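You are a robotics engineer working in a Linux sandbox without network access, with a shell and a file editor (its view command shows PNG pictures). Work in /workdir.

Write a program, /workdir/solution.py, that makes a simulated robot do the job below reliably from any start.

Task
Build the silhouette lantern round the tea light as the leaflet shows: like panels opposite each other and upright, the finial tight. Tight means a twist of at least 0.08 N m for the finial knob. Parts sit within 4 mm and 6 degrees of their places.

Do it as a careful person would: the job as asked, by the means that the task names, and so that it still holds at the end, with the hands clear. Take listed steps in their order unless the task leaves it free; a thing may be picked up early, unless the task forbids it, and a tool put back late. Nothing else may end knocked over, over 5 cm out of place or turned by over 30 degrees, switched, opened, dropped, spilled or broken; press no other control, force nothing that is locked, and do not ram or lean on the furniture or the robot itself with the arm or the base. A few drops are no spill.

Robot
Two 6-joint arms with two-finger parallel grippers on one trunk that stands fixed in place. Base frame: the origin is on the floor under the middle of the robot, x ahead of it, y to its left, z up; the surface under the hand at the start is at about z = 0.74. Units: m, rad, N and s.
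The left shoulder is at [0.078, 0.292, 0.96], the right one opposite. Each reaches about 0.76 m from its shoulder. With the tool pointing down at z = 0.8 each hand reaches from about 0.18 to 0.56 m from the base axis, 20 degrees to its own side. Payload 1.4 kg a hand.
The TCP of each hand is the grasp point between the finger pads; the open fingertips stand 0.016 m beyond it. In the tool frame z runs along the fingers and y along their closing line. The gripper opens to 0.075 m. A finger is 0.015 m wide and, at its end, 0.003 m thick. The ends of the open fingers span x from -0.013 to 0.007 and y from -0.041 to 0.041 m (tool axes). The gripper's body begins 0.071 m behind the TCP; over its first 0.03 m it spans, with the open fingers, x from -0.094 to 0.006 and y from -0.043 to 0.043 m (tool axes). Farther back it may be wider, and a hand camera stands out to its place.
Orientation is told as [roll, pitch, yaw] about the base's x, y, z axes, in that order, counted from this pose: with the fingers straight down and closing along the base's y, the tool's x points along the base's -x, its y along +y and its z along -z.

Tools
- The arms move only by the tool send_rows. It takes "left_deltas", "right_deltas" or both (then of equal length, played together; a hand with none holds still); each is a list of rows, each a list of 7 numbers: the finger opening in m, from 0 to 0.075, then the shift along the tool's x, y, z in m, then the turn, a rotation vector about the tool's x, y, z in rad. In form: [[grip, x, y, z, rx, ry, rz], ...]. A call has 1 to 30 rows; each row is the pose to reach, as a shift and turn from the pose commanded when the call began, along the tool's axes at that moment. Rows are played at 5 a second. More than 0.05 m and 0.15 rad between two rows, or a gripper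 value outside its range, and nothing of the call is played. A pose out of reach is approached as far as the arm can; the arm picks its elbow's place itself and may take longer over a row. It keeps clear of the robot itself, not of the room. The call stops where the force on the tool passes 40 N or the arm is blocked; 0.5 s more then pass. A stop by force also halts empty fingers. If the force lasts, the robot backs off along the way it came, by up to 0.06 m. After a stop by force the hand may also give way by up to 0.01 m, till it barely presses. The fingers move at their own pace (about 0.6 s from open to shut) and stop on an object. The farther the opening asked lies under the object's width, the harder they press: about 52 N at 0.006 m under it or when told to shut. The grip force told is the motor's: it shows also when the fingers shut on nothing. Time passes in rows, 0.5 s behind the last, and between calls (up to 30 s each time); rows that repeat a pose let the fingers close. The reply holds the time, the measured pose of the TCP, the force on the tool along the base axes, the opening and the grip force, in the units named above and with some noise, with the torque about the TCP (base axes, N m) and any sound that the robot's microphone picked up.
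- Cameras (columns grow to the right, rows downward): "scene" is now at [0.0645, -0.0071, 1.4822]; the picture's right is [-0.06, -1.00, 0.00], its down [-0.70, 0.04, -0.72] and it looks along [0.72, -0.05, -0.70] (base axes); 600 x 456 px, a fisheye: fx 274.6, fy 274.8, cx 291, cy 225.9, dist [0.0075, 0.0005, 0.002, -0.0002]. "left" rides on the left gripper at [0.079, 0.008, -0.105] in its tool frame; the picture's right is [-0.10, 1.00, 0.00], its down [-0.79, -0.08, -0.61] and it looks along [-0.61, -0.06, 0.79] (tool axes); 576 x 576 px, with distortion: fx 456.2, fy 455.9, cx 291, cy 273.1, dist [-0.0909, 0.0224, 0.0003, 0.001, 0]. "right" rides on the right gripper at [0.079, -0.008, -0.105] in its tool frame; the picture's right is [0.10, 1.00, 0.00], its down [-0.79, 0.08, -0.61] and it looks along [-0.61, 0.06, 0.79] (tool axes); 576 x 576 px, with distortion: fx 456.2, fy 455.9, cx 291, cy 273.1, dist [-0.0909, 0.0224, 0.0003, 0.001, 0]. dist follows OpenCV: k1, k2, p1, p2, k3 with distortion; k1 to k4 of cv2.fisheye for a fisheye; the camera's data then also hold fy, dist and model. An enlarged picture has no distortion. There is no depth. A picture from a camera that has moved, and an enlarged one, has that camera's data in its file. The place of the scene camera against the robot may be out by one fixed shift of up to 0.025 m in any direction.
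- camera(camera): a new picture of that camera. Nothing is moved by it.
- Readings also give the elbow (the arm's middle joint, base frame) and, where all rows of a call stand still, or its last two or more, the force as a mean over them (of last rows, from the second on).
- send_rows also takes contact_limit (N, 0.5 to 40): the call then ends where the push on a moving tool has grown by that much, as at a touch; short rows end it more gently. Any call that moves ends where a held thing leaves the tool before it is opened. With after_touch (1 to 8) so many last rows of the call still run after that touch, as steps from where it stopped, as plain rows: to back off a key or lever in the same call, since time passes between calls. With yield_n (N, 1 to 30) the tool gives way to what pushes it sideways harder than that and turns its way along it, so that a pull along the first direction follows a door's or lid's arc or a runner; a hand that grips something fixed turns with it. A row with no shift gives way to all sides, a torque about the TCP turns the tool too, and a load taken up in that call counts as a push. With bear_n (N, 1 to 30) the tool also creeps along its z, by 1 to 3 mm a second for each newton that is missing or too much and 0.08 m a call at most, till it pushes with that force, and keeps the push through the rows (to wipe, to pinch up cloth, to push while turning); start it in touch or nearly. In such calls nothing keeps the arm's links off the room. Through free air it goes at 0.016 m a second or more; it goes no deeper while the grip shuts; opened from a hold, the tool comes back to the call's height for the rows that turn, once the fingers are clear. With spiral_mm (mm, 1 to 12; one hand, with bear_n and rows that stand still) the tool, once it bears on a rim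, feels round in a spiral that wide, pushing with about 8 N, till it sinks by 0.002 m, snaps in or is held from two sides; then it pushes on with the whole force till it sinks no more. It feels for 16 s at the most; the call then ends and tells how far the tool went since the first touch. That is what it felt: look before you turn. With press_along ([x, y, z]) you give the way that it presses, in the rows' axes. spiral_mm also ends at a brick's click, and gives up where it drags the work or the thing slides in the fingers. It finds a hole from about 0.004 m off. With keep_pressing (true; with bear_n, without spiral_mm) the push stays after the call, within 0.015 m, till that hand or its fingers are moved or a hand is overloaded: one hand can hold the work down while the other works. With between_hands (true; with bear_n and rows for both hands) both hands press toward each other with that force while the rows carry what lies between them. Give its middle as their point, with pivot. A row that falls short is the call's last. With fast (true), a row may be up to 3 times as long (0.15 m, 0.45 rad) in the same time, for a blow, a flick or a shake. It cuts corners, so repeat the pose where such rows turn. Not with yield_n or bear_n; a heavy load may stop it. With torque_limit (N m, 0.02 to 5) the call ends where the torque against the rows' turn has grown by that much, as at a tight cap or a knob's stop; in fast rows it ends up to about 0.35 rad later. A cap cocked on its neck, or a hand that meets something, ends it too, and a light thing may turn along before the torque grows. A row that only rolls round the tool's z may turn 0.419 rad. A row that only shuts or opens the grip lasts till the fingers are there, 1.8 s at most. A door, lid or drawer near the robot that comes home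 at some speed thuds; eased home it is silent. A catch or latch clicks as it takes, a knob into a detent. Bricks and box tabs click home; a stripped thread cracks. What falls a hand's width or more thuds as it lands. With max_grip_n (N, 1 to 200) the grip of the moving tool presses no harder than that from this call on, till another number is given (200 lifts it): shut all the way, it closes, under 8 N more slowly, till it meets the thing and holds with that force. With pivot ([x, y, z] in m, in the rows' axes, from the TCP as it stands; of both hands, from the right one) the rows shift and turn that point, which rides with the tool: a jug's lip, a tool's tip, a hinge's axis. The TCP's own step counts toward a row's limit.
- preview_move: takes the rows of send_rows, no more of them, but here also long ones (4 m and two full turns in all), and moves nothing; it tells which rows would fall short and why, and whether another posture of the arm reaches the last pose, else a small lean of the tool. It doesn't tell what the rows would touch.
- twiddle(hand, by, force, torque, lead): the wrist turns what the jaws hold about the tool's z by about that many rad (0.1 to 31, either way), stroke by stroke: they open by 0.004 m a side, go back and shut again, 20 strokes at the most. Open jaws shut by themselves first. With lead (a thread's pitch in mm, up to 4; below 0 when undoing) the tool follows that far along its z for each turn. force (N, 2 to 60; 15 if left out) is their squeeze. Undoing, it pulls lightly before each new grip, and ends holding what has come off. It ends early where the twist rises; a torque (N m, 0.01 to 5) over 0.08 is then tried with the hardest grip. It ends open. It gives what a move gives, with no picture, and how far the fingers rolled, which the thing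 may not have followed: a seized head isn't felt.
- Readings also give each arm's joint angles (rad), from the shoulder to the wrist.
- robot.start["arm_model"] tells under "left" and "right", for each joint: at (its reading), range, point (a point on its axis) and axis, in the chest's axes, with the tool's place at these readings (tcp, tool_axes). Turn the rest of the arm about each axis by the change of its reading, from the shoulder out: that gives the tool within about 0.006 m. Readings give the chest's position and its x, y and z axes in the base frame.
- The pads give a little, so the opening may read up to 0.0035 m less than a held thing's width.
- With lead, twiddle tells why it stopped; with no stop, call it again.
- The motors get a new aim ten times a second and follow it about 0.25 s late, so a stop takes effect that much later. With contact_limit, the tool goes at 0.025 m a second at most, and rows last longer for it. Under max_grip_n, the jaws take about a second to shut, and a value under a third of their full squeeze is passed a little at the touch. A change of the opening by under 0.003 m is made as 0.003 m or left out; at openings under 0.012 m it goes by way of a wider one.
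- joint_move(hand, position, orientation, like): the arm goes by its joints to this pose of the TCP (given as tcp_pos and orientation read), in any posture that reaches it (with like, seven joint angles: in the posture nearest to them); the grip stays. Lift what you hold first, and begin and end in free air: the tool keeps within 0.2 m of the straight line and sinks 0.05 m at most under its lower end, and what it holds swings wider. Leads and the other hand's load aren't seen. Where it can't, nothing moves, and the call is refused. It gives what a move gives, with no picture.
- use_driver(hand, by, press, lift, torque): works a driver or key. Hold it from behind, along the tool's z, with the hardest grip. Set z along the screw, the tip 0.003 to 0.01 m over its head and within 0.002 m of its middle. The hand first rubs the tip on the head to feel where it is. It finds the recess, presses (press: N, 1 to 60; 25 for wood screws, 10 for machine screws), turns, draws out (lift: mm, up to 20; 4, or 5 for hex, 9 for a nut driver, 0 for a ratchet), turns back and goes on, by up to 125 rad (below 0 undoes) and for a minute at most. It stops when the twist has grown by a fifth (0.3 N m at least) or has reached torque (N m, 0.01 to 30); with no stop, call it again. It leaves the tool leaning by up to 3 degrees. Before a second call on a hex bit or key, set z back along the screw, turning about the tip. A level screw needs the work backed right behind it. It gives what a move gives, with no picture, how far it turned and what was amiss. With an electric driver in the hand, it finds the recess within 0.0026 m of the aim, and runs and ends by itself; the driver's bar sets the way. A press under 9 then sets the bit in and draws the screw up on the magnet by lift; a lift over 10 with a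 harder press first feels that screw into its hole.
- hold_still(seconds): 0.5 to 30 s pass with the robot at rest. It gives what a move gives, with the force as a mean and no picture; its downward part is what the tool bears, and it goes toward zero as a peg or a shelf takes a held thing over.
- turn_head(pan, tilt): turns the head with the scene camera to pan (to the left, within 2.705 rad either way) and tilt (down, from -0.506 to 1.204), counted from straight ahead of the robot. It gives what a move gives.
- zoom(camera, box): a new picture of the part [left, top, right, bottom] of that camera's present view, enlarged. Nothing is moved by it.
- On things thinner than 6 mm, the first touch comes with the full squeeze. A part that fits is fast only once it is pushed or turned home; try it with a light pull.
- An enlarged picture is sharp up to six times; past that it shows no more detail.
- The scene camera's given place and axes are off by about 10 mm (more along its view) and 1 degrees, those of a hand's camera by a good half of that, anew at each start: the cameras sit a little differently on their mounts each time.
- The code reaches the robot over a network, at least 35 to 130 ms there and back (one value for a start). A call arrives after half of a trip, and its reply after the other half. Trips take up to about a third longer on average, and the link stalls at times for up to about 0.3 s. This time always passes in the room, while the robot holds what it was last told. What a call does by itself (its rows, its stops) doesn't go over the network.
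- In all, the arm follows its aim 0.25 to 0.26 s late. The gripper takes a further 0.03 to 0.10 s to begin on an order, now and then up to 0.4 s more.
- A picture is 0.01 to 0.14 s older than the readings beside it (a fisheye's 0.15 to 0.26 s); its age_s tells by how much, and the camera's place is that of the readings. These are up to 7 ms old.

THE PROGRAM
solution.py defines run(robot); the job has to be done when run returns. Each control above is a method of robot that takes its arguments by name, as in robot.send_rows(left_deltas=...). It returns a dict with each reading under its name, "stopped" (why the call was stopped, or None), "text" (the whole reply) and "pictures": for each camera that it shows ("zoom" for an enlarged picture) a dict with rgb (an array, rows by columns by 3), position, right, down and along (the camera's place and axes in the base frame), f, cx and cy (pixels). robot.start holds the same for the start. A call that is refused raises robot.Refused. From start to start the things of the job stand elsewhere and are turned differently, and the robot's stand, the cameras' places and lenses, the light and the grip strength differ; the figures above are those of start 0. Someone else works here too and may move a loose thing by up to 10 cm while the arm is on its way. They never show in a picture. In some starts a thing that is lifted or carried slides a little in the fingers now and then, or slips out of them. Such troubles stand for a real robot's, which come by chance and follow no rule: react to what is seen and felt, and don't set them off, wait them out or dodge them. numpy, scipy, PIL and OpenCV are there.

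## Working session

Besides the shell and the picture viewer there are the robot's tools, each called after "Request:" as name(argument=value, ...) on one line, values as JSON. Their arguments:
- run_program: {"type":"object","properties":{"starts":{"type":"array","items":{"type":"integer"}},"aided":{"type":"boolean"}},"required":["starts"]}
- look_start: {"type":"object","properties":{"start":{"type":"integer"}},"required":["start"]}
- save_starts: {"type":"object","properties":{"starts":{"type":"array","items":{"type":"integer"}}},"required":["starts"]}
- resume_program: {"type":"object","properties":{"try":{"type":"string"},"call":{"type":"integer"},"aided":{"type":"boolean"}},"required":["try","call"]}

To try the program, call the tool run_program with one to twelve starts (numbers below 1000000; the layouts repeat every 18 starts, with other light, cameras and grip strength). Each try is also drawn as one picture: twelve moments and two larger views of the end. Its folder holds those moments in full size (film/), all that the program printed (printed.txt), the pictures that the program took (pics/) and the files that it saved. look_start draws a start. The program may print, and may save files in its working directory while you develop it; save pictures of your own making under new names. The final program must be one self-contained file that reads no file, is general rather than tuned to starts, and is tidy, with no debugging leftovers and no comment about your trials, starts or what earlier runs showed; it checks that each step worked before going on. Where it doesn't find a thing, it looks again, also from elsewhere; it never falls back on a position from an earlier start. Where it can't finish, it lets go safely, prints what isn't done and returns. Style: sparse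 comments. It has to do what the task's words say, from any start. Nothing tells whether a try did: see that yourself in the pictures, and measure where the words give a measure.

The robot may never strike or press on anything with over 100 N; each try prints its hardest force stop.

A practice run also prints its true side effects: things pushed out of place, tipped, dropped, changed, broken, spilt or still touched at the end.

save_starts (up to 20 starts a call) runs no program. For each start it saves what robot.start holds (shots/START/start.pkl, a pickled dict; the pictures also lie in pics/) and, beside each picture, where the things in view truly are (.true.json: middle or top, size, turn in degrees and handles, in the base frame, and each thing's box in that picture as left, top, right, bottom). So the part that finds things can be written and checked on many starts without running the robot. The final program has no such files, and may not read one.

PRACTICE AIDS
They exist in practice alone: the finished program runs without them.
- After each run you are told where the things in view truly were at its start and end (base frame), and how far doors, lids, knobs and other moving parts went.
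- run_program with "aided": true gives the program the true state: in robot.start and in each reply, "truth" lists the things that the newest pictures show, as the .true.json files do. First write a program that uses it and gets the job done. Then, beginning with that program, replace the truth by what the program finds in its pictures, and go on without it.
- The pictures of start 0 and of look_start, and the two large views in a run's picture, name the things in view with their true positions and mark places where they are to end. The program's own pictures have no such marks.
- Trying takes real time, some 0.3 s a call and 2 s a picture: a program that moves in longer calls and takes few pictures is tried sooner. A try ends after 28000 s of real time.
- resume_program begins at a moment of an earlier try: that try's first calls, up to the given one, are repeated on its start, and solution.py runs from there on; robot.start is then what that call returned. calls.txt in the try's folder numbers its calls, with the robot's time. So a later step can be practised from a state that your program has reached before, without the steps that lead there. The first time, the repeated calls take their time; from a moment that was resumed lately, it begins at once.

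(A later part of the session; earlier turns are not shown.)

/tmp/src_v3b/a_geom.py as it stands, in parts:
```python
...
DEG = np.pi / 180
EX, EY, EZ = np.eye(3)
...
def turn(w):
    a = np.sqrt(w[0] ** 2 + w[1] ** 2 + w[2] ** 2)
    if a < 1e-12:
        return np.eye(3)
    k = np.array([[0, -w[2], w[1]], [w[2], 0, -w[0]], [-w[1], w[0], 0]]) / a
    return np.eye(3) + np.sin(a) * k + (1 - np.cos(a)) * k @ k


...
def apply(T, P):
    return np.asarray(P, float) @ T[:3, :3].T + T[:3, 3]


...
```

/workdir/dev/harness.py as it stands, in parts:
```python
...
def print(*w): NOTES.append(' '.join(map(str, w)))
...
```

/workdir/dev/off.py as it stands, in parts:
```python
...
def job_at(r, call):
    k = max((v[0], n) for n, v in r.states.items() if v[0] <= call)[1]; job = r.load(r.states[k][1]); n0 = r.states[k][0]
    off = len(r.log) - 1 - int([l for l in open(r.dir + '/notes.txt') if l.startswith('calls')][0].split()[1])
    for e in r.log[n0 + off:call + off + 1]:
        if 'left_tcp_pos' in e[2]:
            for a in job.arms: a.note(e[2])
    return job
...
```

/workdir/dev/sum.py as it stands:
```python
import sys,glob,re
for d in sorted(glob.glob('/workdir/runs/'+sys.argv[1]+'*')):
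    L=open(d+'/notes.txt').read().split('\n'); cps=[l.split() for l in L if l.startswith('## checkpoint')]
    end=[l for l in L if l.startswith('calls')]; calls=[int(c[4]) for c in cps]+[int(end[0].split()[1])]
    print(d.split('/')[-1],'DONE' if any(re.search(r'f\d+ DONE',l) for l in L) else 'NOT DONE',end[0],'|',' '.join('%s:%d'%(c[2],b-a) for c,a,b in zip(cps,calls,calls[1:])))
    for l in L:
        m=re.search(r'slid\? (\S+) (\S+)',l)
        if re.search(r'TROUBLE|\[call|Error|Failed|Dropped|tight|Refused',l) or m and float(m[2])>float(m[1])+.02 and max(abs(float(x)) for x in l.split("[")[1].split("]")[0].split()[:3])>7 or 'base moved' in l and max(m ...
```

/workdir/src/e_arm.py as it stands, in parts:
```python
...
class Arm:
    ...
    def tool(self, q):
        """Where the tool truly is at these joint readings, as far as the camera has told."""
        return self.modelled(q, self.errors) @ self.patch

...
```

```bash
cd /workdir; tar czf bak/v4.tgz src dev; sed -i 's/slid\\? (\\S+) (\\S+)/slid\\? \\S+ (\\S+) (\\S+)/' dev/sum.py; python3 dev/sum.py 025; sed -n '/checkpoint 4 /,/checkpoint 4++ /p' runs/025_start59/notes.txt | cut -c1-170 | head -70
```

```text
025_start59 NOT DONE calls 439 cpu 580 fits 168 | 0:23 1:32 2:30 3:46 3+:38 4:39 4+:36 4++:36 4+++:36 4++++:36 4+++++:25
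       [call 178 send_rows] stopped in row 4 (left hand): the held thing left the tool; the commanded pose is now the measured one | stopped in row 4 (left hand): the held thing left the tool; the commanded pose is now the measured on
     178 f91 TROUBLE the post has slipped out of the fingers
     257 f120 TROUBLE the post isn't to be seen
     293 f130 TROUBLE the post isn't to be seen
     329 f140 TROUBLE the post isn't to be seen
     365 f149 TROUBLE the post isn't to be seen
     401 f158 TROUBLE the post isn't to be seen
     437 f168 TROUBLE the post isn't to be seen
025_start61 DONE calls 675 cpu 234 fits 383 | 0:25 1:32 2:32 3:37 4:103 5:40 6:40 7:45 8:43 9:25 10:190
     664 f375 tight [0.   0.   0.21 0.26] 0.07
025_start64 DONE calls 668 cpu 232 fits 418 | 0:27 1:34 2:48 3:35 4:31 5:58 6:46 7:40 8:52 9:33 10:202
     657 f406 tight [0.   0.   0.08 0.08 0.2  0.35] 0.065
025_start65 DONE calls 647 cpu 225 fits 371 | 0:34 1:47 2:51 3:32 4:35 5:47 6:35 7:49 8:37 9:31 10:187
     636 f363 tight [0.   0.   0.17 0.3  0.28] 0.07
025_start66 DONE calls 697 cpu 232 fits 434 | 0:34 1:34 2:34 3:42 4:59 5:53 6:47 7:50 8:37 9:32 10:213
     686 f422 tight [0.   0.   0.18 0.22 0.35] 0.08
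025_start70 DONE calls 721 cpu 233 fits 460 | 0:27 1:59 2:49 3:39 4:31 5:52 6:46 7:45 8:53 9:35 10:223
     706 f442 tight [0.   0.   0.15 0.51 0.25] 0.065
025_start78 DONE calls 712 cpu 234 fits 442 | 0:36 1:37 2:40 3:39 4:33 5:41 6:44 7:77 8:51 9:37 10:215
     701 f430 tight [0.   0.   0.03 0.1  0.1  0.08 0.23 0.24] 0.075
025_start79 DONE calls 634 cpu 222 fits 375 | 0:27 1:45 2:35 3:43 4:39 5:35 6:37 7:50 8:44 9:31 10:186
     620 f363 tight [0.   0.   0.18 0.5  0.39] 0.09
## checkpoint 4 call 231 t 456.0
 244 f111 base moved 0.63 [-0.2 -0.2 -0.  -0.   0.  -1.3]
 244 f111 found roof None 0.74 0.0 [ -96.6 -262.9  -26.1   -0.     0.   302.5]
 244 f111 found panel fir 0.84 0.96 [  87.3 -150.7  -25.9  -97.7  -97.8 1567.1]
 244 f111 found panel butterfly 0.78 0.0058 [  87.5 -251.4  -25.9 -106.9  -98.1 1565.8]
 244 f111 found panel fir 0.77 0.99 [  -3.7 -251.   -25.9 -104.4 -104.2 1570.1]
 244 f111 found panel butterfly 0.83 0.0092 [  -3.7 -150.6  -25.8 -103.3 -103.2 1568.5]
 244 f111 found finial None 0.73 0.0 [-124.6   93.3  -26.1   -0.     0.     0.6]
 257 f120 TROUBLE the post isn't to be seen
 270 f120 base moved 0.63 [-0.2 -0.2 -0.  -0.   0.  -1.2]
 270 f120 found roof None 0.75 0.0 [ -96.6 -262.9  -26.1   -0.     0.   302.4]
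 270 f120 found panel fir 0.84 0.96 [  87.4 -150.7  -25.9  -98.5  -98.6 1567. ]
 270 f120 found panel butterfly 0.83 0.0096 [  -3.2 -151.   -25.7 -113.  -104.  1565.2]
 270 f120 found panel butterfly 0.8 0.0188 [  87.6 -251.4  -25.9 -107.5  -98.7 1565.4]
 270 f120 found panel fir 0.77 0.99 [  -3.7 -251.   -25.9 -104.6 -104.5 1569.8]
 270 f120 found finial None 0.73 0.0 [-124.6   93.2  -26.1   -0.     0.     0.6]
## checkpoint 4+ call 270 t 564.2
 280 f120 base moved 0.63 [-0.2 -0.2 -0.  -0.   0.  -1.6]
 280 f120 found roof None 0.74 0.0 [ -96.5 -262.9  -26.1   -0.     0.   303. ]
 280 f120 found panel fir 0.84 0.96 [  87.3 -150.7  -25.9  -97.9  -98.  1567. ]
 280 f120 found panel butterfly 0.83 0.0071 [  -3.7 -150.7  -25.9 -103.3 -103.2 1568.5]
 280 f120 found panel butterfly 0.79 0.0081 [  87.6 -251.4  -25.9 -107.6  -98.7 1565.6]
 280 f120 found panel fir 0.77 0.99 [  -3.7 -251.   -25.9 -104.3 -104.1 1570. ]
 280 f120 found finial None 0.73 0.0 [-124.6   93.2  -26.1   -0.     0.     0.6]
 293 f130 TROUBLE the post isn't to be seen
 306 f130 base moved 0.66 [-0.2 -0.2 -0.  -0.   0.  -1.1]
 306 f130 found roof None 0.74 0.0 [ -96.5 -262.9  -26.1   -0.     0.   303.1]
 306 f130 found panel fir 0.84 0.96 [  87.3 -150.7  -25.9  -98.2  -98.2 1567. ]
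 306 f130 found panel butterfly 0.83 0.0134 [  -3.1 -151.   -25.7 -114.  -104.8 1565.2]
 306 f130 found panel butterfly 0.8 0.0071 [  87.6 -251.4  -25.9 -107.3  -98.5 1565.5]
 306 f130 found panel fir 0.77 0.99 [  -3.6 -251.   -25.9 -104.7 -104.5 1569.8]
 306 f130 found finial None 0.73 0.0 [-124.6   93.3  -26.1   -0.     0.     0.6]
## checkpoint 4++ call 306 t 685.7
```

View /workdir/runs/025_start59/film.png

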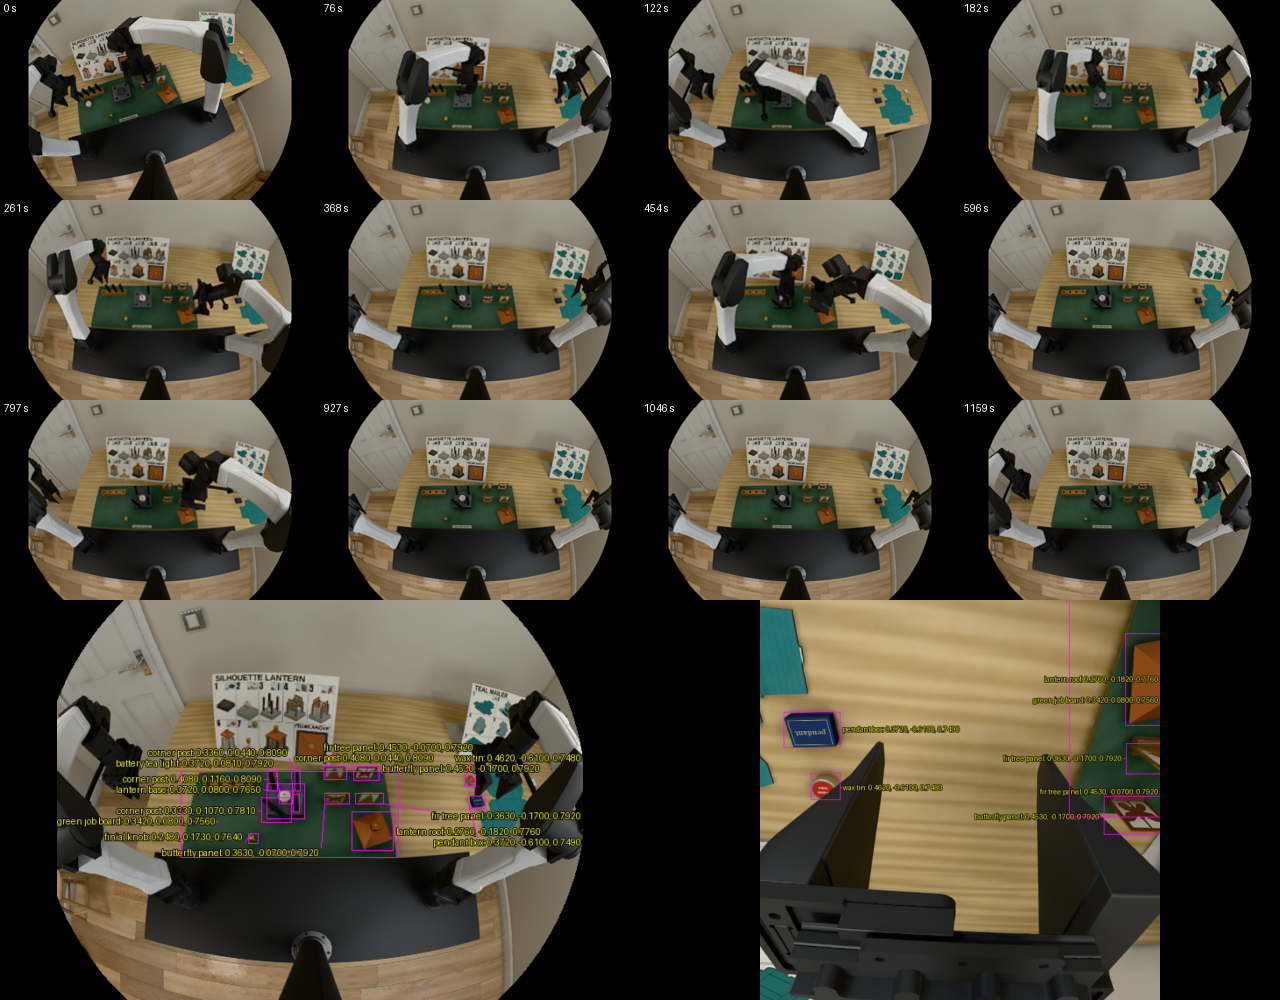

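```bash
cd /workdir && sed -n '/checkpoint 3 /,/checkpoint 3+ /p' runs/025_start59/notes.txt | cut -c1-170 | head -20;  sed -n '/checkpoint 4 /,/checkpoint 5 /p' runs/025_start61/notes.txt | cut -c1-150; cat > /tmp/t.py <<'E'
from dev.off import *
r=Run('025_start59')
for n in range(150,179):
    e=r.log[n]
    if 'left_tcp_pos' in e[2] and 'left_deltas' in e[1]: print(n,len(e[1]['left_deltas']),e[2]['time'],e[2]['left_tcp_pos'],e[2]['left_gripper_width'],e[2]['left_wrist_force'])
E
PYTHONPATH=/workdir python3 /tmp/t.py
```

```text
## checkpoint 3 call 147 t 301.2
 150 f74 spot post 0.71 [ 0.2 -0.1 -0.7 -4.2 -9.  -1.1]
 153 f74 take left 0.0 [-1.3 -1.  -1.5 -4.1  3.1  1.7] 0.0114
 157 f75 watch 50 0.33 0.9
 159 f79 slid? slid 0.63 0.65 [ 0.07 -0.13  0.01] [  0.2   0.1 -12.8   1.4  -3.4   0. ]
 166 f83 slid? slid 0.57 0.72 [ 0.01 -0.06 -0.  ] [ -5.3   1.1 -17.7  11.9  56.8  -0.3]
 166 f84 slid? strayed 0.57 0.54 [ -4.6  -4.3 -13.2] [-2.7  0.5 -4.5  7.4 43.3  0. ]
 166 f85 slid? slid 0.57 0.67 [-0.08 -0.07 -0.03] [-3.9  0.7  2.   9.6 54.6 -0.3]
 166 f85 line up [-9.2 -1.3 -4.7] [ -2.3  70.8 -11.7] 0.9
 172 f88 line up [-4.2  0.5 -3.3] [ 6.4 30.2 -8.4] 0.93
 176 f91 line up [-0.3  0.6 -2. ] [ 6.9  1.1 -2.7] 0.9
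   [call 178 send_rows] stopped in row 4 (left hand): the held thing left the tool; the commanded pose is now the measured one | stopped in row 4 (left hand): the held th
 178 f91 TROUBLE the post has slipped out of the fingers
 193 f91 base moved 0.7 [-0.2 -0.2 -0.  -0.   0.  -1.2]
 193 f91 found roof None 0.74 0.0 [ -96.6 -262.9  -26.1   -0.     0.   302.2]
 193 f91 found post None 0.72 0.0 [  55.3  133.1  -26.1    0.2   -0.2 1561.8]
 193 f91 found panel fir 0.84 0.96 [  86.9 -150.7  -26.   -80.3  -80.3 1568.7]
 193 f91 found panel butterfly 0.83 0.0162 [  -3.9 -150.7  -26.1  -86.2  -86.1 1569.9]
 193 f91 found panel butterfly 0.8 -0.0104 [  87.4 -251.4  -26.   -91.2  -83.2 1566.4]
 193 f91 found panel fir 0.77 0.98 [  -3.8 -251.1  -26.1  -87.1  -87.  1570.6]
## checkpoint 4 call 189 t 355.3
 192 f98 spot post 0.89 [ 0.9  0.9  0.   2.4 -4.4 -0.2]
 197 f98 take left 20.0 [-0.51 -0.44 -0.15  0.14  0.49 -0.91] 0.0115
 203 f99 watch 40 0.64 0.96
 211 f105 line up [ 0.5  1.3 -1.3] [8.3 0.1 4.2] 0.94
 217 f108 corner [-1.1 -0.4 -4.1] [ 177.7 -170.6   -0.9] 0.92
 222 f111 corner [-1.2 -0.3 -4. ] [ 177.9 -177.8   -2.7] 0.91
 227 f114 corner [-1.1 -0.2 -3.5] [ 173.6 -191.2   -7.9] 0.89
 231 f117 down [1.6 1.7 0.4] [  0.5 -16.3   0.2] 0.94
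 238 f123 line up [-0.28  0.29 -0.09] [1.  3.4 0.2] 0.92
 244 f126 corner [-1.  -0.6 -5.6] [ 173.6 -167.8    0.1] 0.91
 249 f129 corner [-0.9 -0.3 -3.6] [ 177.7 -174.7   -4.2] 0.93
 253 f132 down [3.8 4.2 0.4] [ -5.9 -14.8  14.8] 0.93
 260 f138 line up [-0.3  0.2  1.1] [ 3.9 -0.2  2.4] 0.92
 266 f141 corner [-0.3 -0.1 -2.3] [ 174.8 -171.2    2.6] 0.92
 270 f144 down [3.2 3.6 0.6] [-8.1  2.5 11.5] 0.96
 277 f150 line up [-0.5  1.  -0.5] [5.7 3.4 0.4] 0.94
 283 f153 corner [-0.8 -0.3 -3.4] [ 177.3 -168.5    0.6] 0.94
 287 f156 down [ -0.4   0.4 -20.1] [ 2.5 -4.4  2.2] 0.93
 292 f159 confirm post 0.85 [-0.4 -0.7  0.3 -8.8  3.2 -0. ]
## checkpoint 5 call 292 t 497.7
151 8 308.4 [0.4295, 0.2581, 0.8429] 0.0305 [0.9, -0.7, 2.2]
152 1 309.4 [0.4297, 0.258, 0.8427] 0.0114 [-0.2, -0.2, 4.0]
153 3 310.6 [0.4297, 0.258, 0.8427] 0.0114 [0.5, -0.3, 4.6]
154 8 312.7 [0.4315, 0.2586, 0.8861] 0.0103 [-0.1, 0.2, -3.8]
155 19 318.4 [0.3509, 0.0601, 0.8938] 0.0104 [2.5, 1.5, 6.4]
160 4 329.0 [0.3595, 0.0627, 0.892] 0.0103 [-5.1, 2.5, 4.6]
161 4 330.4 [0.358, 0.0611, 0.8916] 0.0103 [4.1, 0.5, 10.2]
162 4 331.7 [0.3578, 0.0609, 0.8915] 0.0103 [1.7, 1.4, 9.7]
163 4 333.1 [0.3578, 0.0609, 0.8914] 0.0103 [3.2, 1.3, 10.8]
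164 4 334.5 [0.3578, 0.0608, 0.8913] 0.0102 [5.1, 0.7, 11.8]
167 4 339.1 [0.3547, 0.0611, 0.8936] 0.0102 [6.5, -3.0, 0.8]
168 3 340.3 [0.3572, 0.0648, 0.8942] 0.0102 [-0.5, -0.9, -3.9]
169 3 341.4 [0.3587, 0.0644, 0.8947] 0.0102 [-1.7, -0.1, -4.0]
170 3 342.6 [0.3594, 0.064, 0.8958] 0.0102 [0.6, -1.0, -3.6]
173 3 344.8 [0.3586, 0.0611, 0.895] 0.0102 [6.1, -3.2, -0.3]
174 3 346.0 [0.3598, 0.0641, 0.8975] 0.0102 [-0.4, 0.0, -4.2]
177 5 348.5 [0.36, 0.0642, 0.8928] 0.0102 [3.4, -1.0, 3.3]
178 4 350.5 [0.3691, 0.076, 0.8888] 0.0 [0.1, -0.3, 0.4]
```

```bash
cd /workdir && cat > /tmp/t.py <<'E'
from dev.off import *
r=Run('025_start61')
job=job_at(r,200); a=job.arms[0]; a.patch=np.eye(4)
tip=np.array([0,0,0.094])
for f in r.follows:
    if 211<=f[0]<=290 and f[1]=='left' and f[2]:
        P=lambda q:apply(a.tool(q),turn(-20*DEG*EY)@tip)*1000
        print(f[0],len(f[3]),'move',(P(f[3][-1])-P(f[4])).round(1),'miss',(P(f[9])-P(f[3][-1])).round(1),'dq',((f[3][-1]-f[4])*1000).round(0),'qmiss',((f[9]-f[3][-1])*1000).round(0),'lead',((f[8]-f[3][-1])*1000).round(0))
print(f[6]*1000,f[7]*1000)
E
PYTHONPATH=/workdir python3 /tmp/t.py | cut -c1-210
```

```text
212 4 move [-0.8 -1.  -6.3] miss [-1.2  3.  -0.6] dq [ -1.   5.  23. -34.  -7.  -2.] qmiss [ 1. -0. -6. 19.  7. -0.] lead [  0.  22.  12. -16. -13. -14.]
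213 3 move [-2.7  1.   0.6] miss [-0.6 -0.  -1.6] dq [ -1. -20.  39. -32.  -7.   0.] qmiss [ 1.  3.  1. -1. -0. -2.] lead [  7. -25.  21.  40. -42.  14.]
214 3 move [0.6 0.  1.6] miss [ 1.7  0.8 -1.8] dq [-1. -3. -1.  1.  0.  2.] qmiss [ 1.  3.  0. -4.  9. -1.] lead [ -5. -25.   2.  55.  26.  15.]
215 3 move [-1.7 -0.8  1.8] miss [-0.1  0.4 -1.7] dq [-1. -3. -0.  4. -9.  1.] qmiss [ 1.  3.  0. -0.  2. -3.] lead [  1. -25.   4.  80. -16.   9.]
218 3 move [-0.7  3.6  1.3] miss [ 0.5 -3.  -1. ] dq [ -7. -11.  12.   2.  -8.  -4.] qmiss [ 2.  8. -6. -6. -3. -4.] lead [ -3. -25.  21.  71. -42.   0.]
219 3 move [-0.5  3.   1. ] miss [ 2.5 -2.  -1.2] dq [-2. -8.  6.  6.  3.  4.] qmiss [  1.   6.  -1. -13.   5.  -1.] lead [-16. -25.  21.  71.  41.  15.]
220 3 move [-2.5  2.   1.2] miss [ 1.1 -2.5 -0.5] dq [-1. -6.  1. 13. -5.  1.] qmiss [ -0.   4.   1. -13.  -4.   0.] lead [ -9. -25.   4.  80. -16.  22.]
223 3 move [-0.5  5.5  0.8] miss [-0.4 -5.1 -0.1] dq [ -8. -11.   9.  10.  -3.  -4.] qmiss [  2.   7.  -2. -15. -12.  -4.] lead [ -4. -25.  21.  71. -42.   0.]
224 3 move [0.4 5.1 0.1] miss [ 2.  -4.1 -0.3] dq [-2. -7.  2. 15. 12.  4.] qmiss [  1.   6.   0. -19.  -3.  -0.] lead [-16. -26.  21.  70.  41.  15.]
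225 3 move [-2.   4.1  0.3] miss [ 0.8 -4.4 -0.2] dq [-1. -6. -0. 19.  3.  0.] qmiss [  1.   6.  -1. -16.  -8.  -2.] lead [  1. -25.   4.  80.  14.   9.]
228 10 move [  5.1  -0.3 -12.9] miss [-0.2 -1.   3.9] dq [  -1.  322. -616.  552.   11.    3.] qmiss [  1.  -3. -10.  10.  -0.   5.] lead [  1.  33. -15.  52.  23.  16.]
229 6 move [  0.6  -3.5 -19.9] miss [-3.1  0.9 19.5] dq [  4.  30.  24. -52.   2.   0.] qmiss [  1. -32. -17.  44.  -4.  -1.] lead [ 11.  34.  18. -19.  10.  -4.]
239 4 move [ 0.1 -0.3 -7.9] miss [-1.5  2.7 -2.9] dq [  1.   8.  21. -32.   2.  -0.] qmiss [-1.  3.  1.  8.  1.  1.] lead [  1.  20.  14. -20.  16.  -1.]
240 3 move [-2.5  1.3  2.9] miss [ 0.5 -1.1 -1.7] dq [  1. -23.  32. -21.  -1.  -1.] qmiss [-0.  7. -4. -2. -2.  0.] lead [ 19. -29.  23.  35. -27.  14.]
241 3 move [-0.5  1.1  1.7] miss [ 2.8  0.2 -1.9] dq [ 0. -7.  4.  2.  2. -0.] qmiss [-0.  7. -3. -5.  8.  0.] lead [ -5. -29.  23.  71.  40.   1.]
242 3 move [-2.8 -0.2  1.9] miss [ 0.7 -0.4 -2.1] dq [ 0. -7.  3.  5. -8. -0.] qmiss [-0.  4.  3. -8.  0.  0.] lead [  2. -28.  24.  81. -15.   9.]
245 3 move [-1.1  3.7  2.9] miss [ 1.  -3.4 -1.8] dq [ -6. -18.  20.  -3.  -7.  -4.] qmiss [  2.   9.  -1. -15.  -2.  -1.] lead [ -3. -29.  23.  36. -41.   0.]
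246 3 move [-1.   3.4  1.8] miss [ 3.2 -1.9 -1.8] dq [-2. -9.  1. 15.  2.  1.] qmiss [  1.   6.   3. -20.   6.   0.] lead [-16. -29.  23.  71.  40.  15.]
247 3 move [-3.2  1.9  1.8] miss [ 1.1 -2.8  0.7] dq [-1. -6. -3. 20. -6. -0.] qmiss [ 1.  5. -7. -4. -2. -1.] lead [  2. -28. -16.  81. -15.   9.]
250 10 move [  5.   -2.  -11.9] miss [-4.6  1.7  3.1] dq [  -7.  322. -613.  540.   -7.   -0.] qmiss [  2. -16.  16.   5.  -3.   1.] lead [-10.  32. -17.  52.  -6.   2.]
251 6 move [  5.1  -4.2 -19.1] miss [-3.4  4.5 18.4] dq [  0.  36.  12. -53.   4.   2.] qmiss [ -0. -36.  -8.  46.   3.  14.] lead [  1.  32.  20. -24.  25.  10.]
261 4 move [ 0.2 -0.1 -8.9] miss [-0.8  0.5  1.1] dq [ -2.  10.  23. -35.  -5.  -3.] qmiss [ 0.  1. -9. 15. -0. -1.] lead [-10.  19.  14. -21. -12. -14.]
262 3 move [-3.1  3.5 -1.1] miss [ 0.2 -0.5  1.1] dq [ -0. -21.  42. -27.   0.   1.] qmiss [ 0. -4.  6. -8. -1. -1.] lead [  8. -30.  23.  35. -28.  14.]
263 3 move [-0.2  0.5 -1.1] miss [ 1.9  0.4 -0.1] dq [-0.  4. -6.  8.  1.  1.] qmiss [-1. -0.  3. -6.  5. -1.] lead [ -4.  23. -15.  71.  25.   1.]
264 3 move [-1.9 -0.4  0.1] miss [1.  0.5 0.8] dq [ 1.  0. -3.  6. -5.  1.] qmiss [-1. -1. -2.  3.  2.  1.] lead [  2.  -3. -14.  80. -15.  22.]
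267 10 move [  4.3  -4.2 -13.1] miss [-3.6  2.7  3.9] dq [  -5.  333. -625.  538.  -10.   -4.] qmiss [ 1. -7. -6. 24. -2. -3.] lead [-10.  31. -15.  51.  -7. -11.]
268 6 move [  4.1  -3.2 -19.9] miss [-2.6  2.6 19.5] dq [ -1.  19.  48. -77.   2.   3.] qmiss [  1. -30. -24.  53.   2.  11.] lead [  1.  31.  20. -25.  10.  10.]
278 4 move [ 0.3 -0.8 -7.2] miss [-1.8  1.2  1.4] dq [ -0.   7.  24. -37.  -1.   0.] qmiss [ 0. -8.  7.  2. -2. -1.] lead [  1.  18.  16. -23. -12.  -1.]
279 3 move [-2.1  2.8 -1.4] miss [ 0.3 -0.7  0.9] dq [  0. -12.  26. -15.   2.   1.] qmiss [-0. -1. -0. -2. -1.  2.] lead [  8. -30.  25.  33. -15.  26.]
280 3 move [-0.3  0.7 -0.9] miss [ 1.9  0.2 -0.1] dq [ 0.  1.  0.  2.  1. -2.] qmiss [-0.  1. -2. -2.  5. -2.] lead [ -4.  -4.   6.  69.  38. -12.]
281 3 move [-1.9 -0.2  0.1] miss [0.1 0.3 0.3] dq [ 0. -1.  2.  2. -5.  2.] qmiss [-0. -3.  4. -4.  0. -1.] lead [  2. -30.  27.  79. -16.  21.]
284 10 move [  4.6  -3.8 -11.7] miss [-0.6 -0.5 -3.1] dq [  -7.  323. -613.  536.  -13.   -3.] qmiss [  2.  -7.  27. -25.   1.   0.] lead [ -9.  29. -13.  50.  -7. -11.]
285 6 move [  1.    0.  -12.9] miss [-0.3 -0.3 -0.2] dq [ -2.  20.  14. -29.  -1.  -0.] qmiss [ 2. -2.  5. -4.  2.  2.] lead [  1.  29.  22. -27.  10.  -4.]
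[ 0.53 -6.04 -3.03  2.05  2.84 -2.83] [ 7.04 24.45 17.67 15.14 11.03 16.74]
```

```bash
cd /workdir && python3 - <<'E'
import glob,re
n=0;bad=[]
for d in sorted(glob.glob('runs/02[35]*')):
    L=open(d+'/notes.txt').read().split('\n'); step=None; prev=None; cnt=0
    for l in L:
        if l.startswith('##'): step=l.split()[2]
        if step and step[0] in '1234' and not step.startswith('10'):
            if ' corner ' in l: prev=l; cnt+=1
            elif ' down ' in l:
                n+=1; z=float(l.split('[')[1].split(']')[0].split()[2])
                if z>-16: bad.append((d[5:],step,prev.split('corner')[1][:22],l.split('down')[1][:50]))
                prev=None
            elif ' line up ' in l and prev: bad.append((d[5:],step,prev.split('corner')[1][:50],'aborted')); prev=None
print(n,len(bad))
for b in bad: print(*b)
E
```

```text
66 10
023_start58 2  [18.6 -2.  -0.3] [-188.7  125.5    7.4] 0.87 aborted
023_start59 1  [ 8.6  0.1 -2.1] [181.2 161.8  -8. ] 0.88 aborted
023_start60 2  [19.7  3.4 -0.4] [-159.3  112.5   -5. ] 0.91 aborted
025_start61 4  [-1.1 -0.2 -3.5] [ 17  [1.6 1.7 0.4] [  0.5 -16.3   0.2] 0.94
025_start61 4  [-0.9 -0.3 -3.6] [ 17  [3.8 4.2 0.4] [ -5.9 -14.8  14.8] 0.93
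025_start61 4  [-0.3 -0.1 -2.3] [ 17  [3.2 3.6 0.6] [-8.1  2.5 11.5] 0.96
025_start65 2  [12.3  0.9  0.2] [-176.2  136.6    7.5] 0.87 aborted
025_start66 4  [4.7 5.3 0.2] [ 157.8 -171.7   -0.1] 0.89 aborted
025_start70 1  [ 3.2 11.8 -0.7] [ 149.4 -179.2   -9. ] 0.84 aborted
025_start70 2  [ 2.7 15.   0. ] [ 140.6 -176.8   -9.2] 0.86 aborted
```

```bash
cd /workdir && wc -l src/*.py
```

```text
   98 src/a_geom.py
   70 src/b_shape.py
  223 src/c_vision.py
  111 src/d_models.py
  250 src/e_arm.py
  133 src/f_room.py
  115 src/g_parts.py
  279 src/h_bench.py
  248 src/h_survey.py
  399 src/i_fit.py
   85 src/j_run.py
 2011 total
```

```bash
cd /workdir && cat src/a_geom.py src/b_shape.py src/d_models.py
```

```text
from contextlib import suppress
from functools import cached_property, lru_cache

import numpy as np
from PIL import Image, ImageDraw
from scipy import ndimage as ndi
from scipy.optimize import least_squares
from scipy.sparse.csgraph import dijkstra
from scipy.spatial import ConvexHull
from scipy.spatial.transform import Rotation

MM = 0.001
DEG = np.pi / 180
EX, EY, EZ = np.eye(3)
DOWN = np.diag([-1.0, 1.0, -1.0])


class Failed(Exception):
    pass


# ---------------------------------------------------------------- geometry

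def unit(v):
    return v / np.linalg.norm(v, axis=-1, keepdims=True)


def turn(w):
    a = np.sqrt(w[0] ** 2 + w[1] ** 2 + w[2] ** 2)
    if a < 1e-12:
        return np.eye(3)
    k = np.array([[0, -w[2], w[1]], [w[2], 0, -w[0]], [-w[1], w[0], 0]]) / a
    return np.eye(3) + np.sin(a) * k + (1 - np.cos(a)) * k @ k


def turn_of(R):
    return Rotation.from_matrix(R[:3, :3]).as_rotvec()


def pose(p=(0, 0, 0), R=None):
    T = np.eye(4)
    T[:3, 3] = p
    if R is not None:
        T[:3, :3] = R
    return T


def twist(x):
    return pose(x[:3], turn(x[3:6]))


def twist_of(T):
    return np.r_[T[:3, 3], turn_of(T)]


def inv(T):
    return pose(-T[:3, :3].T @ T[:3, 3], T[:3, :3].T)


def apply(T, P):
    return np.asarray(P, float) @ T[:3, :3].T + T[:3, 3]


def gap(A, B):
    """Shift and turn from pose A to pose B, in the outer frame."""
    return np.r_[B[:3, 3] - A[:3, 3], turn_of(B[:3, :3] @ A[:3, :3].T)]


def nudged(T, d):
    d = np.r_[d, np.zeros(6 - len(d))]
    return pose(T[:3, 3] + d[:3], turn(d[3:]) @ T[:3, :3])


def swung(T, point, w):
    """Pose T turned by the rotation vector w about a point of the outer frame."""
    return pose(point, turn(w)) @ pose(-np.asarray(point)) @ T


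def between(A, B, n):
    return [nudged(A, gap(A, B) * k / n) for k in range(1, n + 1)]


def jacobian(fn, x, step=1e-6):
    y = fn(x)
    return y, np.stack([(fn(x + step * e) - y) / step for e in np.eye(len(x))], -1)


def wrap(a, period=2 * np.pi):
    return (a + period / 2) % period - period / 2


def level_axes(T):
    return turn(np.arctan2(T[1, 0], T[0, 0]) * EZ)


def squared(T, like, turns):
    """Pose T, turned about its z by whole parts of a turn to come nearest to another."""
    return max((T @ pose(R=turn(2 * np.pi * k / turns * EZ)) for k in range(turns)), key=lambda P: P[:3, 0] @ like[:3, 0])


# ---------------------------------------------------------------- shapes

DARK = np.ones(3) / np.sqrt(3)
ANY = np.zeros(3)


def edge(a, b, face, out, behind=ANY, tint=ANY, step=3 * MM):
    """Samples of an edge: point, tangent, face normal, way off the face, a normal that has to
    look away from the camera, and the colour change met on leaving the face."""
    a, b = np.asarray(a, float), np.asarray(b, float)
    n = max(1, round(np.linalg.norm(b - a) / step))
    points = a + (b - a) * (0.05 + 0.9 * (np.arange(n)[:, None] + 0.5) / n)
    return np.c_[points, np.tile(np.r_[unit(b - a), face, out, behind, tint], (n, 1))]


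def outline(points, tint=ANY, folds=None, step=3 * MM):
    """The edges of a convex piece: its silhouette and, if a tint is given for them, its sharp folds."""
    hull = ConvexHull(points)
    normals, found = hull.equations[:, :3], []
    for i, corners in enumerate(hull.simplices):
        for k, j in enumerate(hull.neighbors[i]):
            cos = normals[i] @ normals[j]
            if cos < 0.9999:
                a, b = hull.points[np.delete(corners, k)]
                out = unit(normals[j] - cos * normals[i])
                found.append(edge(a, b, normals[i], out, normals[j], tint, step))
                if folds is not None and cos < 0.9 and tuple(normals[i, ::-1]) > tuple(normals[j, ::-1]):
                    found.append(edge(a, b, normals[i], out, -normals[j], folds, step))
    return np.vstack(found)


def square(centre, half, inward, tint, step):
    sign = -1 if inward else 1
    return np.vstack([edge(centre + half * (d - e), centre + half * (d + e), EZ, sign * d, ANY, tint, step)
                      for d, e in ((EX, EY), (EY, EX), (-EX, EY), (-EY, EX))])


def box(xs, ys, zs):
    return np.array([[x, y, z] for x in xs for y in ys for z in zs]) * MM


def lathe(profile, n=36):
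    a = np.arange(n) * 2 * np.pi / n
    return np.vstack([np.c_[r * np.cos(a), r * np.sin(a), np.full(n, z)] for r, z in profile]) * MM


class Shape:
    """Convex pieces, which hide and obstruct, and the edges that are looked for in pictures."""

    def __init__(self, pieces, edges=(), black=False):
        self.pieces, self.black = pieces, black
        self.planes = [np.unique(ConvexHull(p).equations.round(7), axis=0) for p in pieces]
        self.edges = np.vstack(edges) if len(edges) else np.zeros((0, 18))


class Frame:
    """A pose, in the world or on a parent; with a spread it is free to be fitted."""

    def __init__(self, T, spread=None, parent=None, shape=None):
        self.T, self.parent, self.shape = T, parent, shape
        self.spread = None if spread is None else np.asarray(spread, float) * MM
        self.support = 0.0

    def world(self):
        return self.T if self.parent is None else self.parent.world() @ self.T

    def chain(self):
        return [self] + (self.parent.chain() if self.parent else [])


# ---------------------------------------------------------------- the kit and the gripper (mm)

PAPER = unit(np.array([0.2, 0.3, 0.9]))
SOCKET = 36 * MM
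BASE_HEIGHT = 26 * MM
TABLE_TOP, BOARD_TOP, BOARD_HALF = 0.74, 0.749, np.array([0.15, 0.33])
CORNERS = [np.array([a, b, 0]) * SOCKET for a, b in ((1, -1), (1, 1), (-1, -1), (-1, 1))]


def base_shape():
    a = np.arange(40) * np.pi / 20
    ring = [edge(r * MM * (d - 0.05 * e) + 6.2 * MM * EZ, r * MM * (d + 0.05 * e) + 6.2 * MM * EZ, EZ, s * d, s * d)
            for d, e in zip(np.c_[np.cos(a), np.sin(a), 0 * a], np.c_[-np.sin(a), np.cos(a), 0 * a])
            for r, s in ((22.6, 1), (20.4, -1))]
    holes = [square(c, 6.25 * MM, True, -DARK, 2.2 * MM) for c in CORNERS]
    sides = outline(box((-54, 54), (-54, 54), (-18, -1)), ANY, ANY)
    edges = [square(ANY, 54 * MM, False, ANY, 4 * MM), sides[np.abs(sides[:, 5]) > 0.5], *holes, *ring]
    return Shape([box((-54, 54), (-54, 54), (-26, 0))], edges)


def post_shape():
    """Origin at the middle of its foot."""
    tenon, shaft = box((-5.7, 5.7), (-5.7, 5.7), (0, 20)), box((-5.85, 5.85), (-5.85, 5.85), (20, 108))
    E, F = outline(tenon, DARK, step=0.8 * MM), outline(shaft, DARK, step=2.5 * MM)
    edges = [E[E[:, 2] < 0.1 * MM], E[np.abs(E[:, 5]) > 0.5][::3], F[np.abs(F[:, 5]) > 0.5]]
    crown = np.array([[5.9, -5.9], [5.9, -1.7], [3.2, -1.7], [3.2, 1.7], [5.9, 1.7], [5.9, 5.9]])
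    for k in range(4):
        line = np.c_[crown, np.full(6, 108)] * MM @ turn(k * 90 * DEG * EZ)
        edges += [edge(a, b, EZ, unit(np.cross(b - a, EZ)), step=1.4 * MM) for a, b in zip(line, line[1:])]
    return Shape([tenon, shaft], edges, black=True)


def panel_shape():
    """Origin at the middle of its lower edge, x along that edge."""
    plate = box((-32.5, 32.5), (-1.2, 1.2), (0, 86))
    edges = [outline(plate, folds=ANY)]
    for side in (1, -1):
        window = box((-26.5, 26.5), (1.2 * side,), (6, 80))[[0, 1, 3, 2, 0]]
        for a, b in zip(window, window[1:]):
            inward = unit(window[:4].mean(0) - (a + b) / 2)
            edges.append(edge(a, b, side * EY, inward, inward, PAPER))
    return Shape([plate], edges)


def turned_shape(profiles):
    edges = []
    for profile in profiles:
        wide = max(profile)[0] > 5
        E = outline(lathe(profile, 36 if wide else 16), ANY, ANY, 2.5 * MM)
        crowded = wide & (np.hypot(E[:, 0], E[:, 1]) < 4 * MM) & (np.arctan2(E[:, 1], E[:, 0]) % (40 * DEG) > 10 * DEG)
        edges.append(E[~crowded])
    return Shape([lathe(p, 12) for p in profiles], edges)


def roof_shape():
    skirt = box((-46, 46), (-46, 46), (0, 7))
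    hat = np.vstack([box((-48, 48), (-48, 48), (7, 9)), box((-14, 14), (-14, 14), (30,))])
    knob = turned_shape([[(13.9, 30), (13.9, 49)], [(2.9, 49), (2.9, 54), (2, 55)]])
    edges = np.vstack([outline(skirt, step=4 * MM), outline(hat, ANY, ANY, 4 * MM), knob.edges])
    hidden = np.isclose(edges[:, 2, None], np.array([30, 49]) * MM).any(1) & (edges[:, 8] < -0.5)
    return Shape([skirt, hat] + knob.pieces, [edges[~hidden]])


def finger_shape(opening):
    edges = []
    for side in (1, -1):
        tip, kink, shoulder, nail, heel, back = (
            np.array([[4.5, 2.2, 14.9], [6.6, 6.3, -14.6], [7, 19.5, -46], [4.5, -0.6, 14.9], [-8.2, -0.6, 14.7],
                      [-34.6, 0.3, -18.9]]) * MM + opening / 2 * EY) * [1, side, 1]
        out = side * EY
        edges += [edge(tip, kink, EX, out, ANY, DARK), edge(kink, shoulder, EX, out, ANY, DARK),
                  edge(nail, tip, EX, EZ, ANY, DARK, 1.4 * MM), edge(nail, heel, -out, EZ, ANY, DARK),
                  edge(heel, back, -out, -EX, ANY, DARK)]
    return Shape([], edges)


@lru_cache(None)
def gripper_shape(opening):
    y = opening / 2 - 0.6
    pieces = [box((-94, 7), (-47, 47), (-101, -71)), box((-84, -14), (-30, 30), (-205, -101)),
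              box((-14, 80), (-12, 12), (-135, -123)), box((79, 111), (-22, 22), (-145, -112))]
    for side in (1, -1):
        levels = [box(xs, (side * y, side * (y + t)), zs) for xs, t, zs in (
            ((-10, 6), 4, (16,)), ((-34, 7), 8, (-14.6,)), ((-62, 8), 20, (-42,)), ((-94, 8), 28, (-54, -72)))]
        pieces += [np.vstack(pair) for pair in zip(levels, levels[1:])]
    return Shape(pieces, black=True)


BASE, POST, PANEL, ROOF = base_shape(), post_shape(), panel_shape(), roof_shape()
LIGHT = turned_shape([[(18, 0), (19, 1), (19, 18)], [(1.9, 18), (3.6, 23.5), (0.6, 35)]])
FINIAL = turned_shape([[(11, 0), (11, 8)], [(11, 8.2), (13, 12.3), (13, 21.3), (8.1, 28.3), (2.7, 31)]])
RACK = Shape([box((-15, 15), (-88, 88), (0, 24))])
HOLDER = Shape([box((-25, 25), (-8, 8), (0, 14))])
BOARD = Shape([box((-400, 400), (-700, 700), (-50, 0))])
LEAFLET = Shape([box((0, 100), (-220, 220), (0, 275))])
TRUNK = Shape([box((-200, 135), (-380, 380), (0, 855)), box((-200, 45), (-150, 150), (855, 1600))])
HOLES = Shape([box((-6.5, 6.5), (-6.5, 6.5), (-1, -0.1)) + c for c in CORNERS], black=True)

# Colours that tell where to look for a thing: the colour, points of the thing, and the share of them that is enough.
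LOOKS = {
    BASE: [("grey", box((-50, -25, 25, 50), (-50, -25, 25, 50), (0,)), 1)],
    POST: [("black", box((-2.5, 2.5), (-2.5, 2.5), range(45, 108, 10)), 1),
           ("lit", box((0,), (-16, 16), (50, 70, 90)), 0.7), ("lit", box((-3, 3), (-3, 3), (122, 128)), 0.7)],
    PANEL: [("warm", np.r_[box((-29.5, 29.5), (0,), range(23, 84, 12)), box(range(-20, 21, 10), (0,), (83,))], 1),
            ("white", box(range(-22, 23, 11), (0,), range(28, 78, 12)), 0.3)],
    ROOF: [("copper", box((-44, -22, 22, 44), (-44, -22, 22, 44), (9,)), 1)],
    LIGHT: [("white", lathe([(15, 4), (15, 16)], 10), 1)],
    FINIAL: [("brass", lathe([(8, 4), (10, 12), (10, 20)], 8), 0.85)],
}
```

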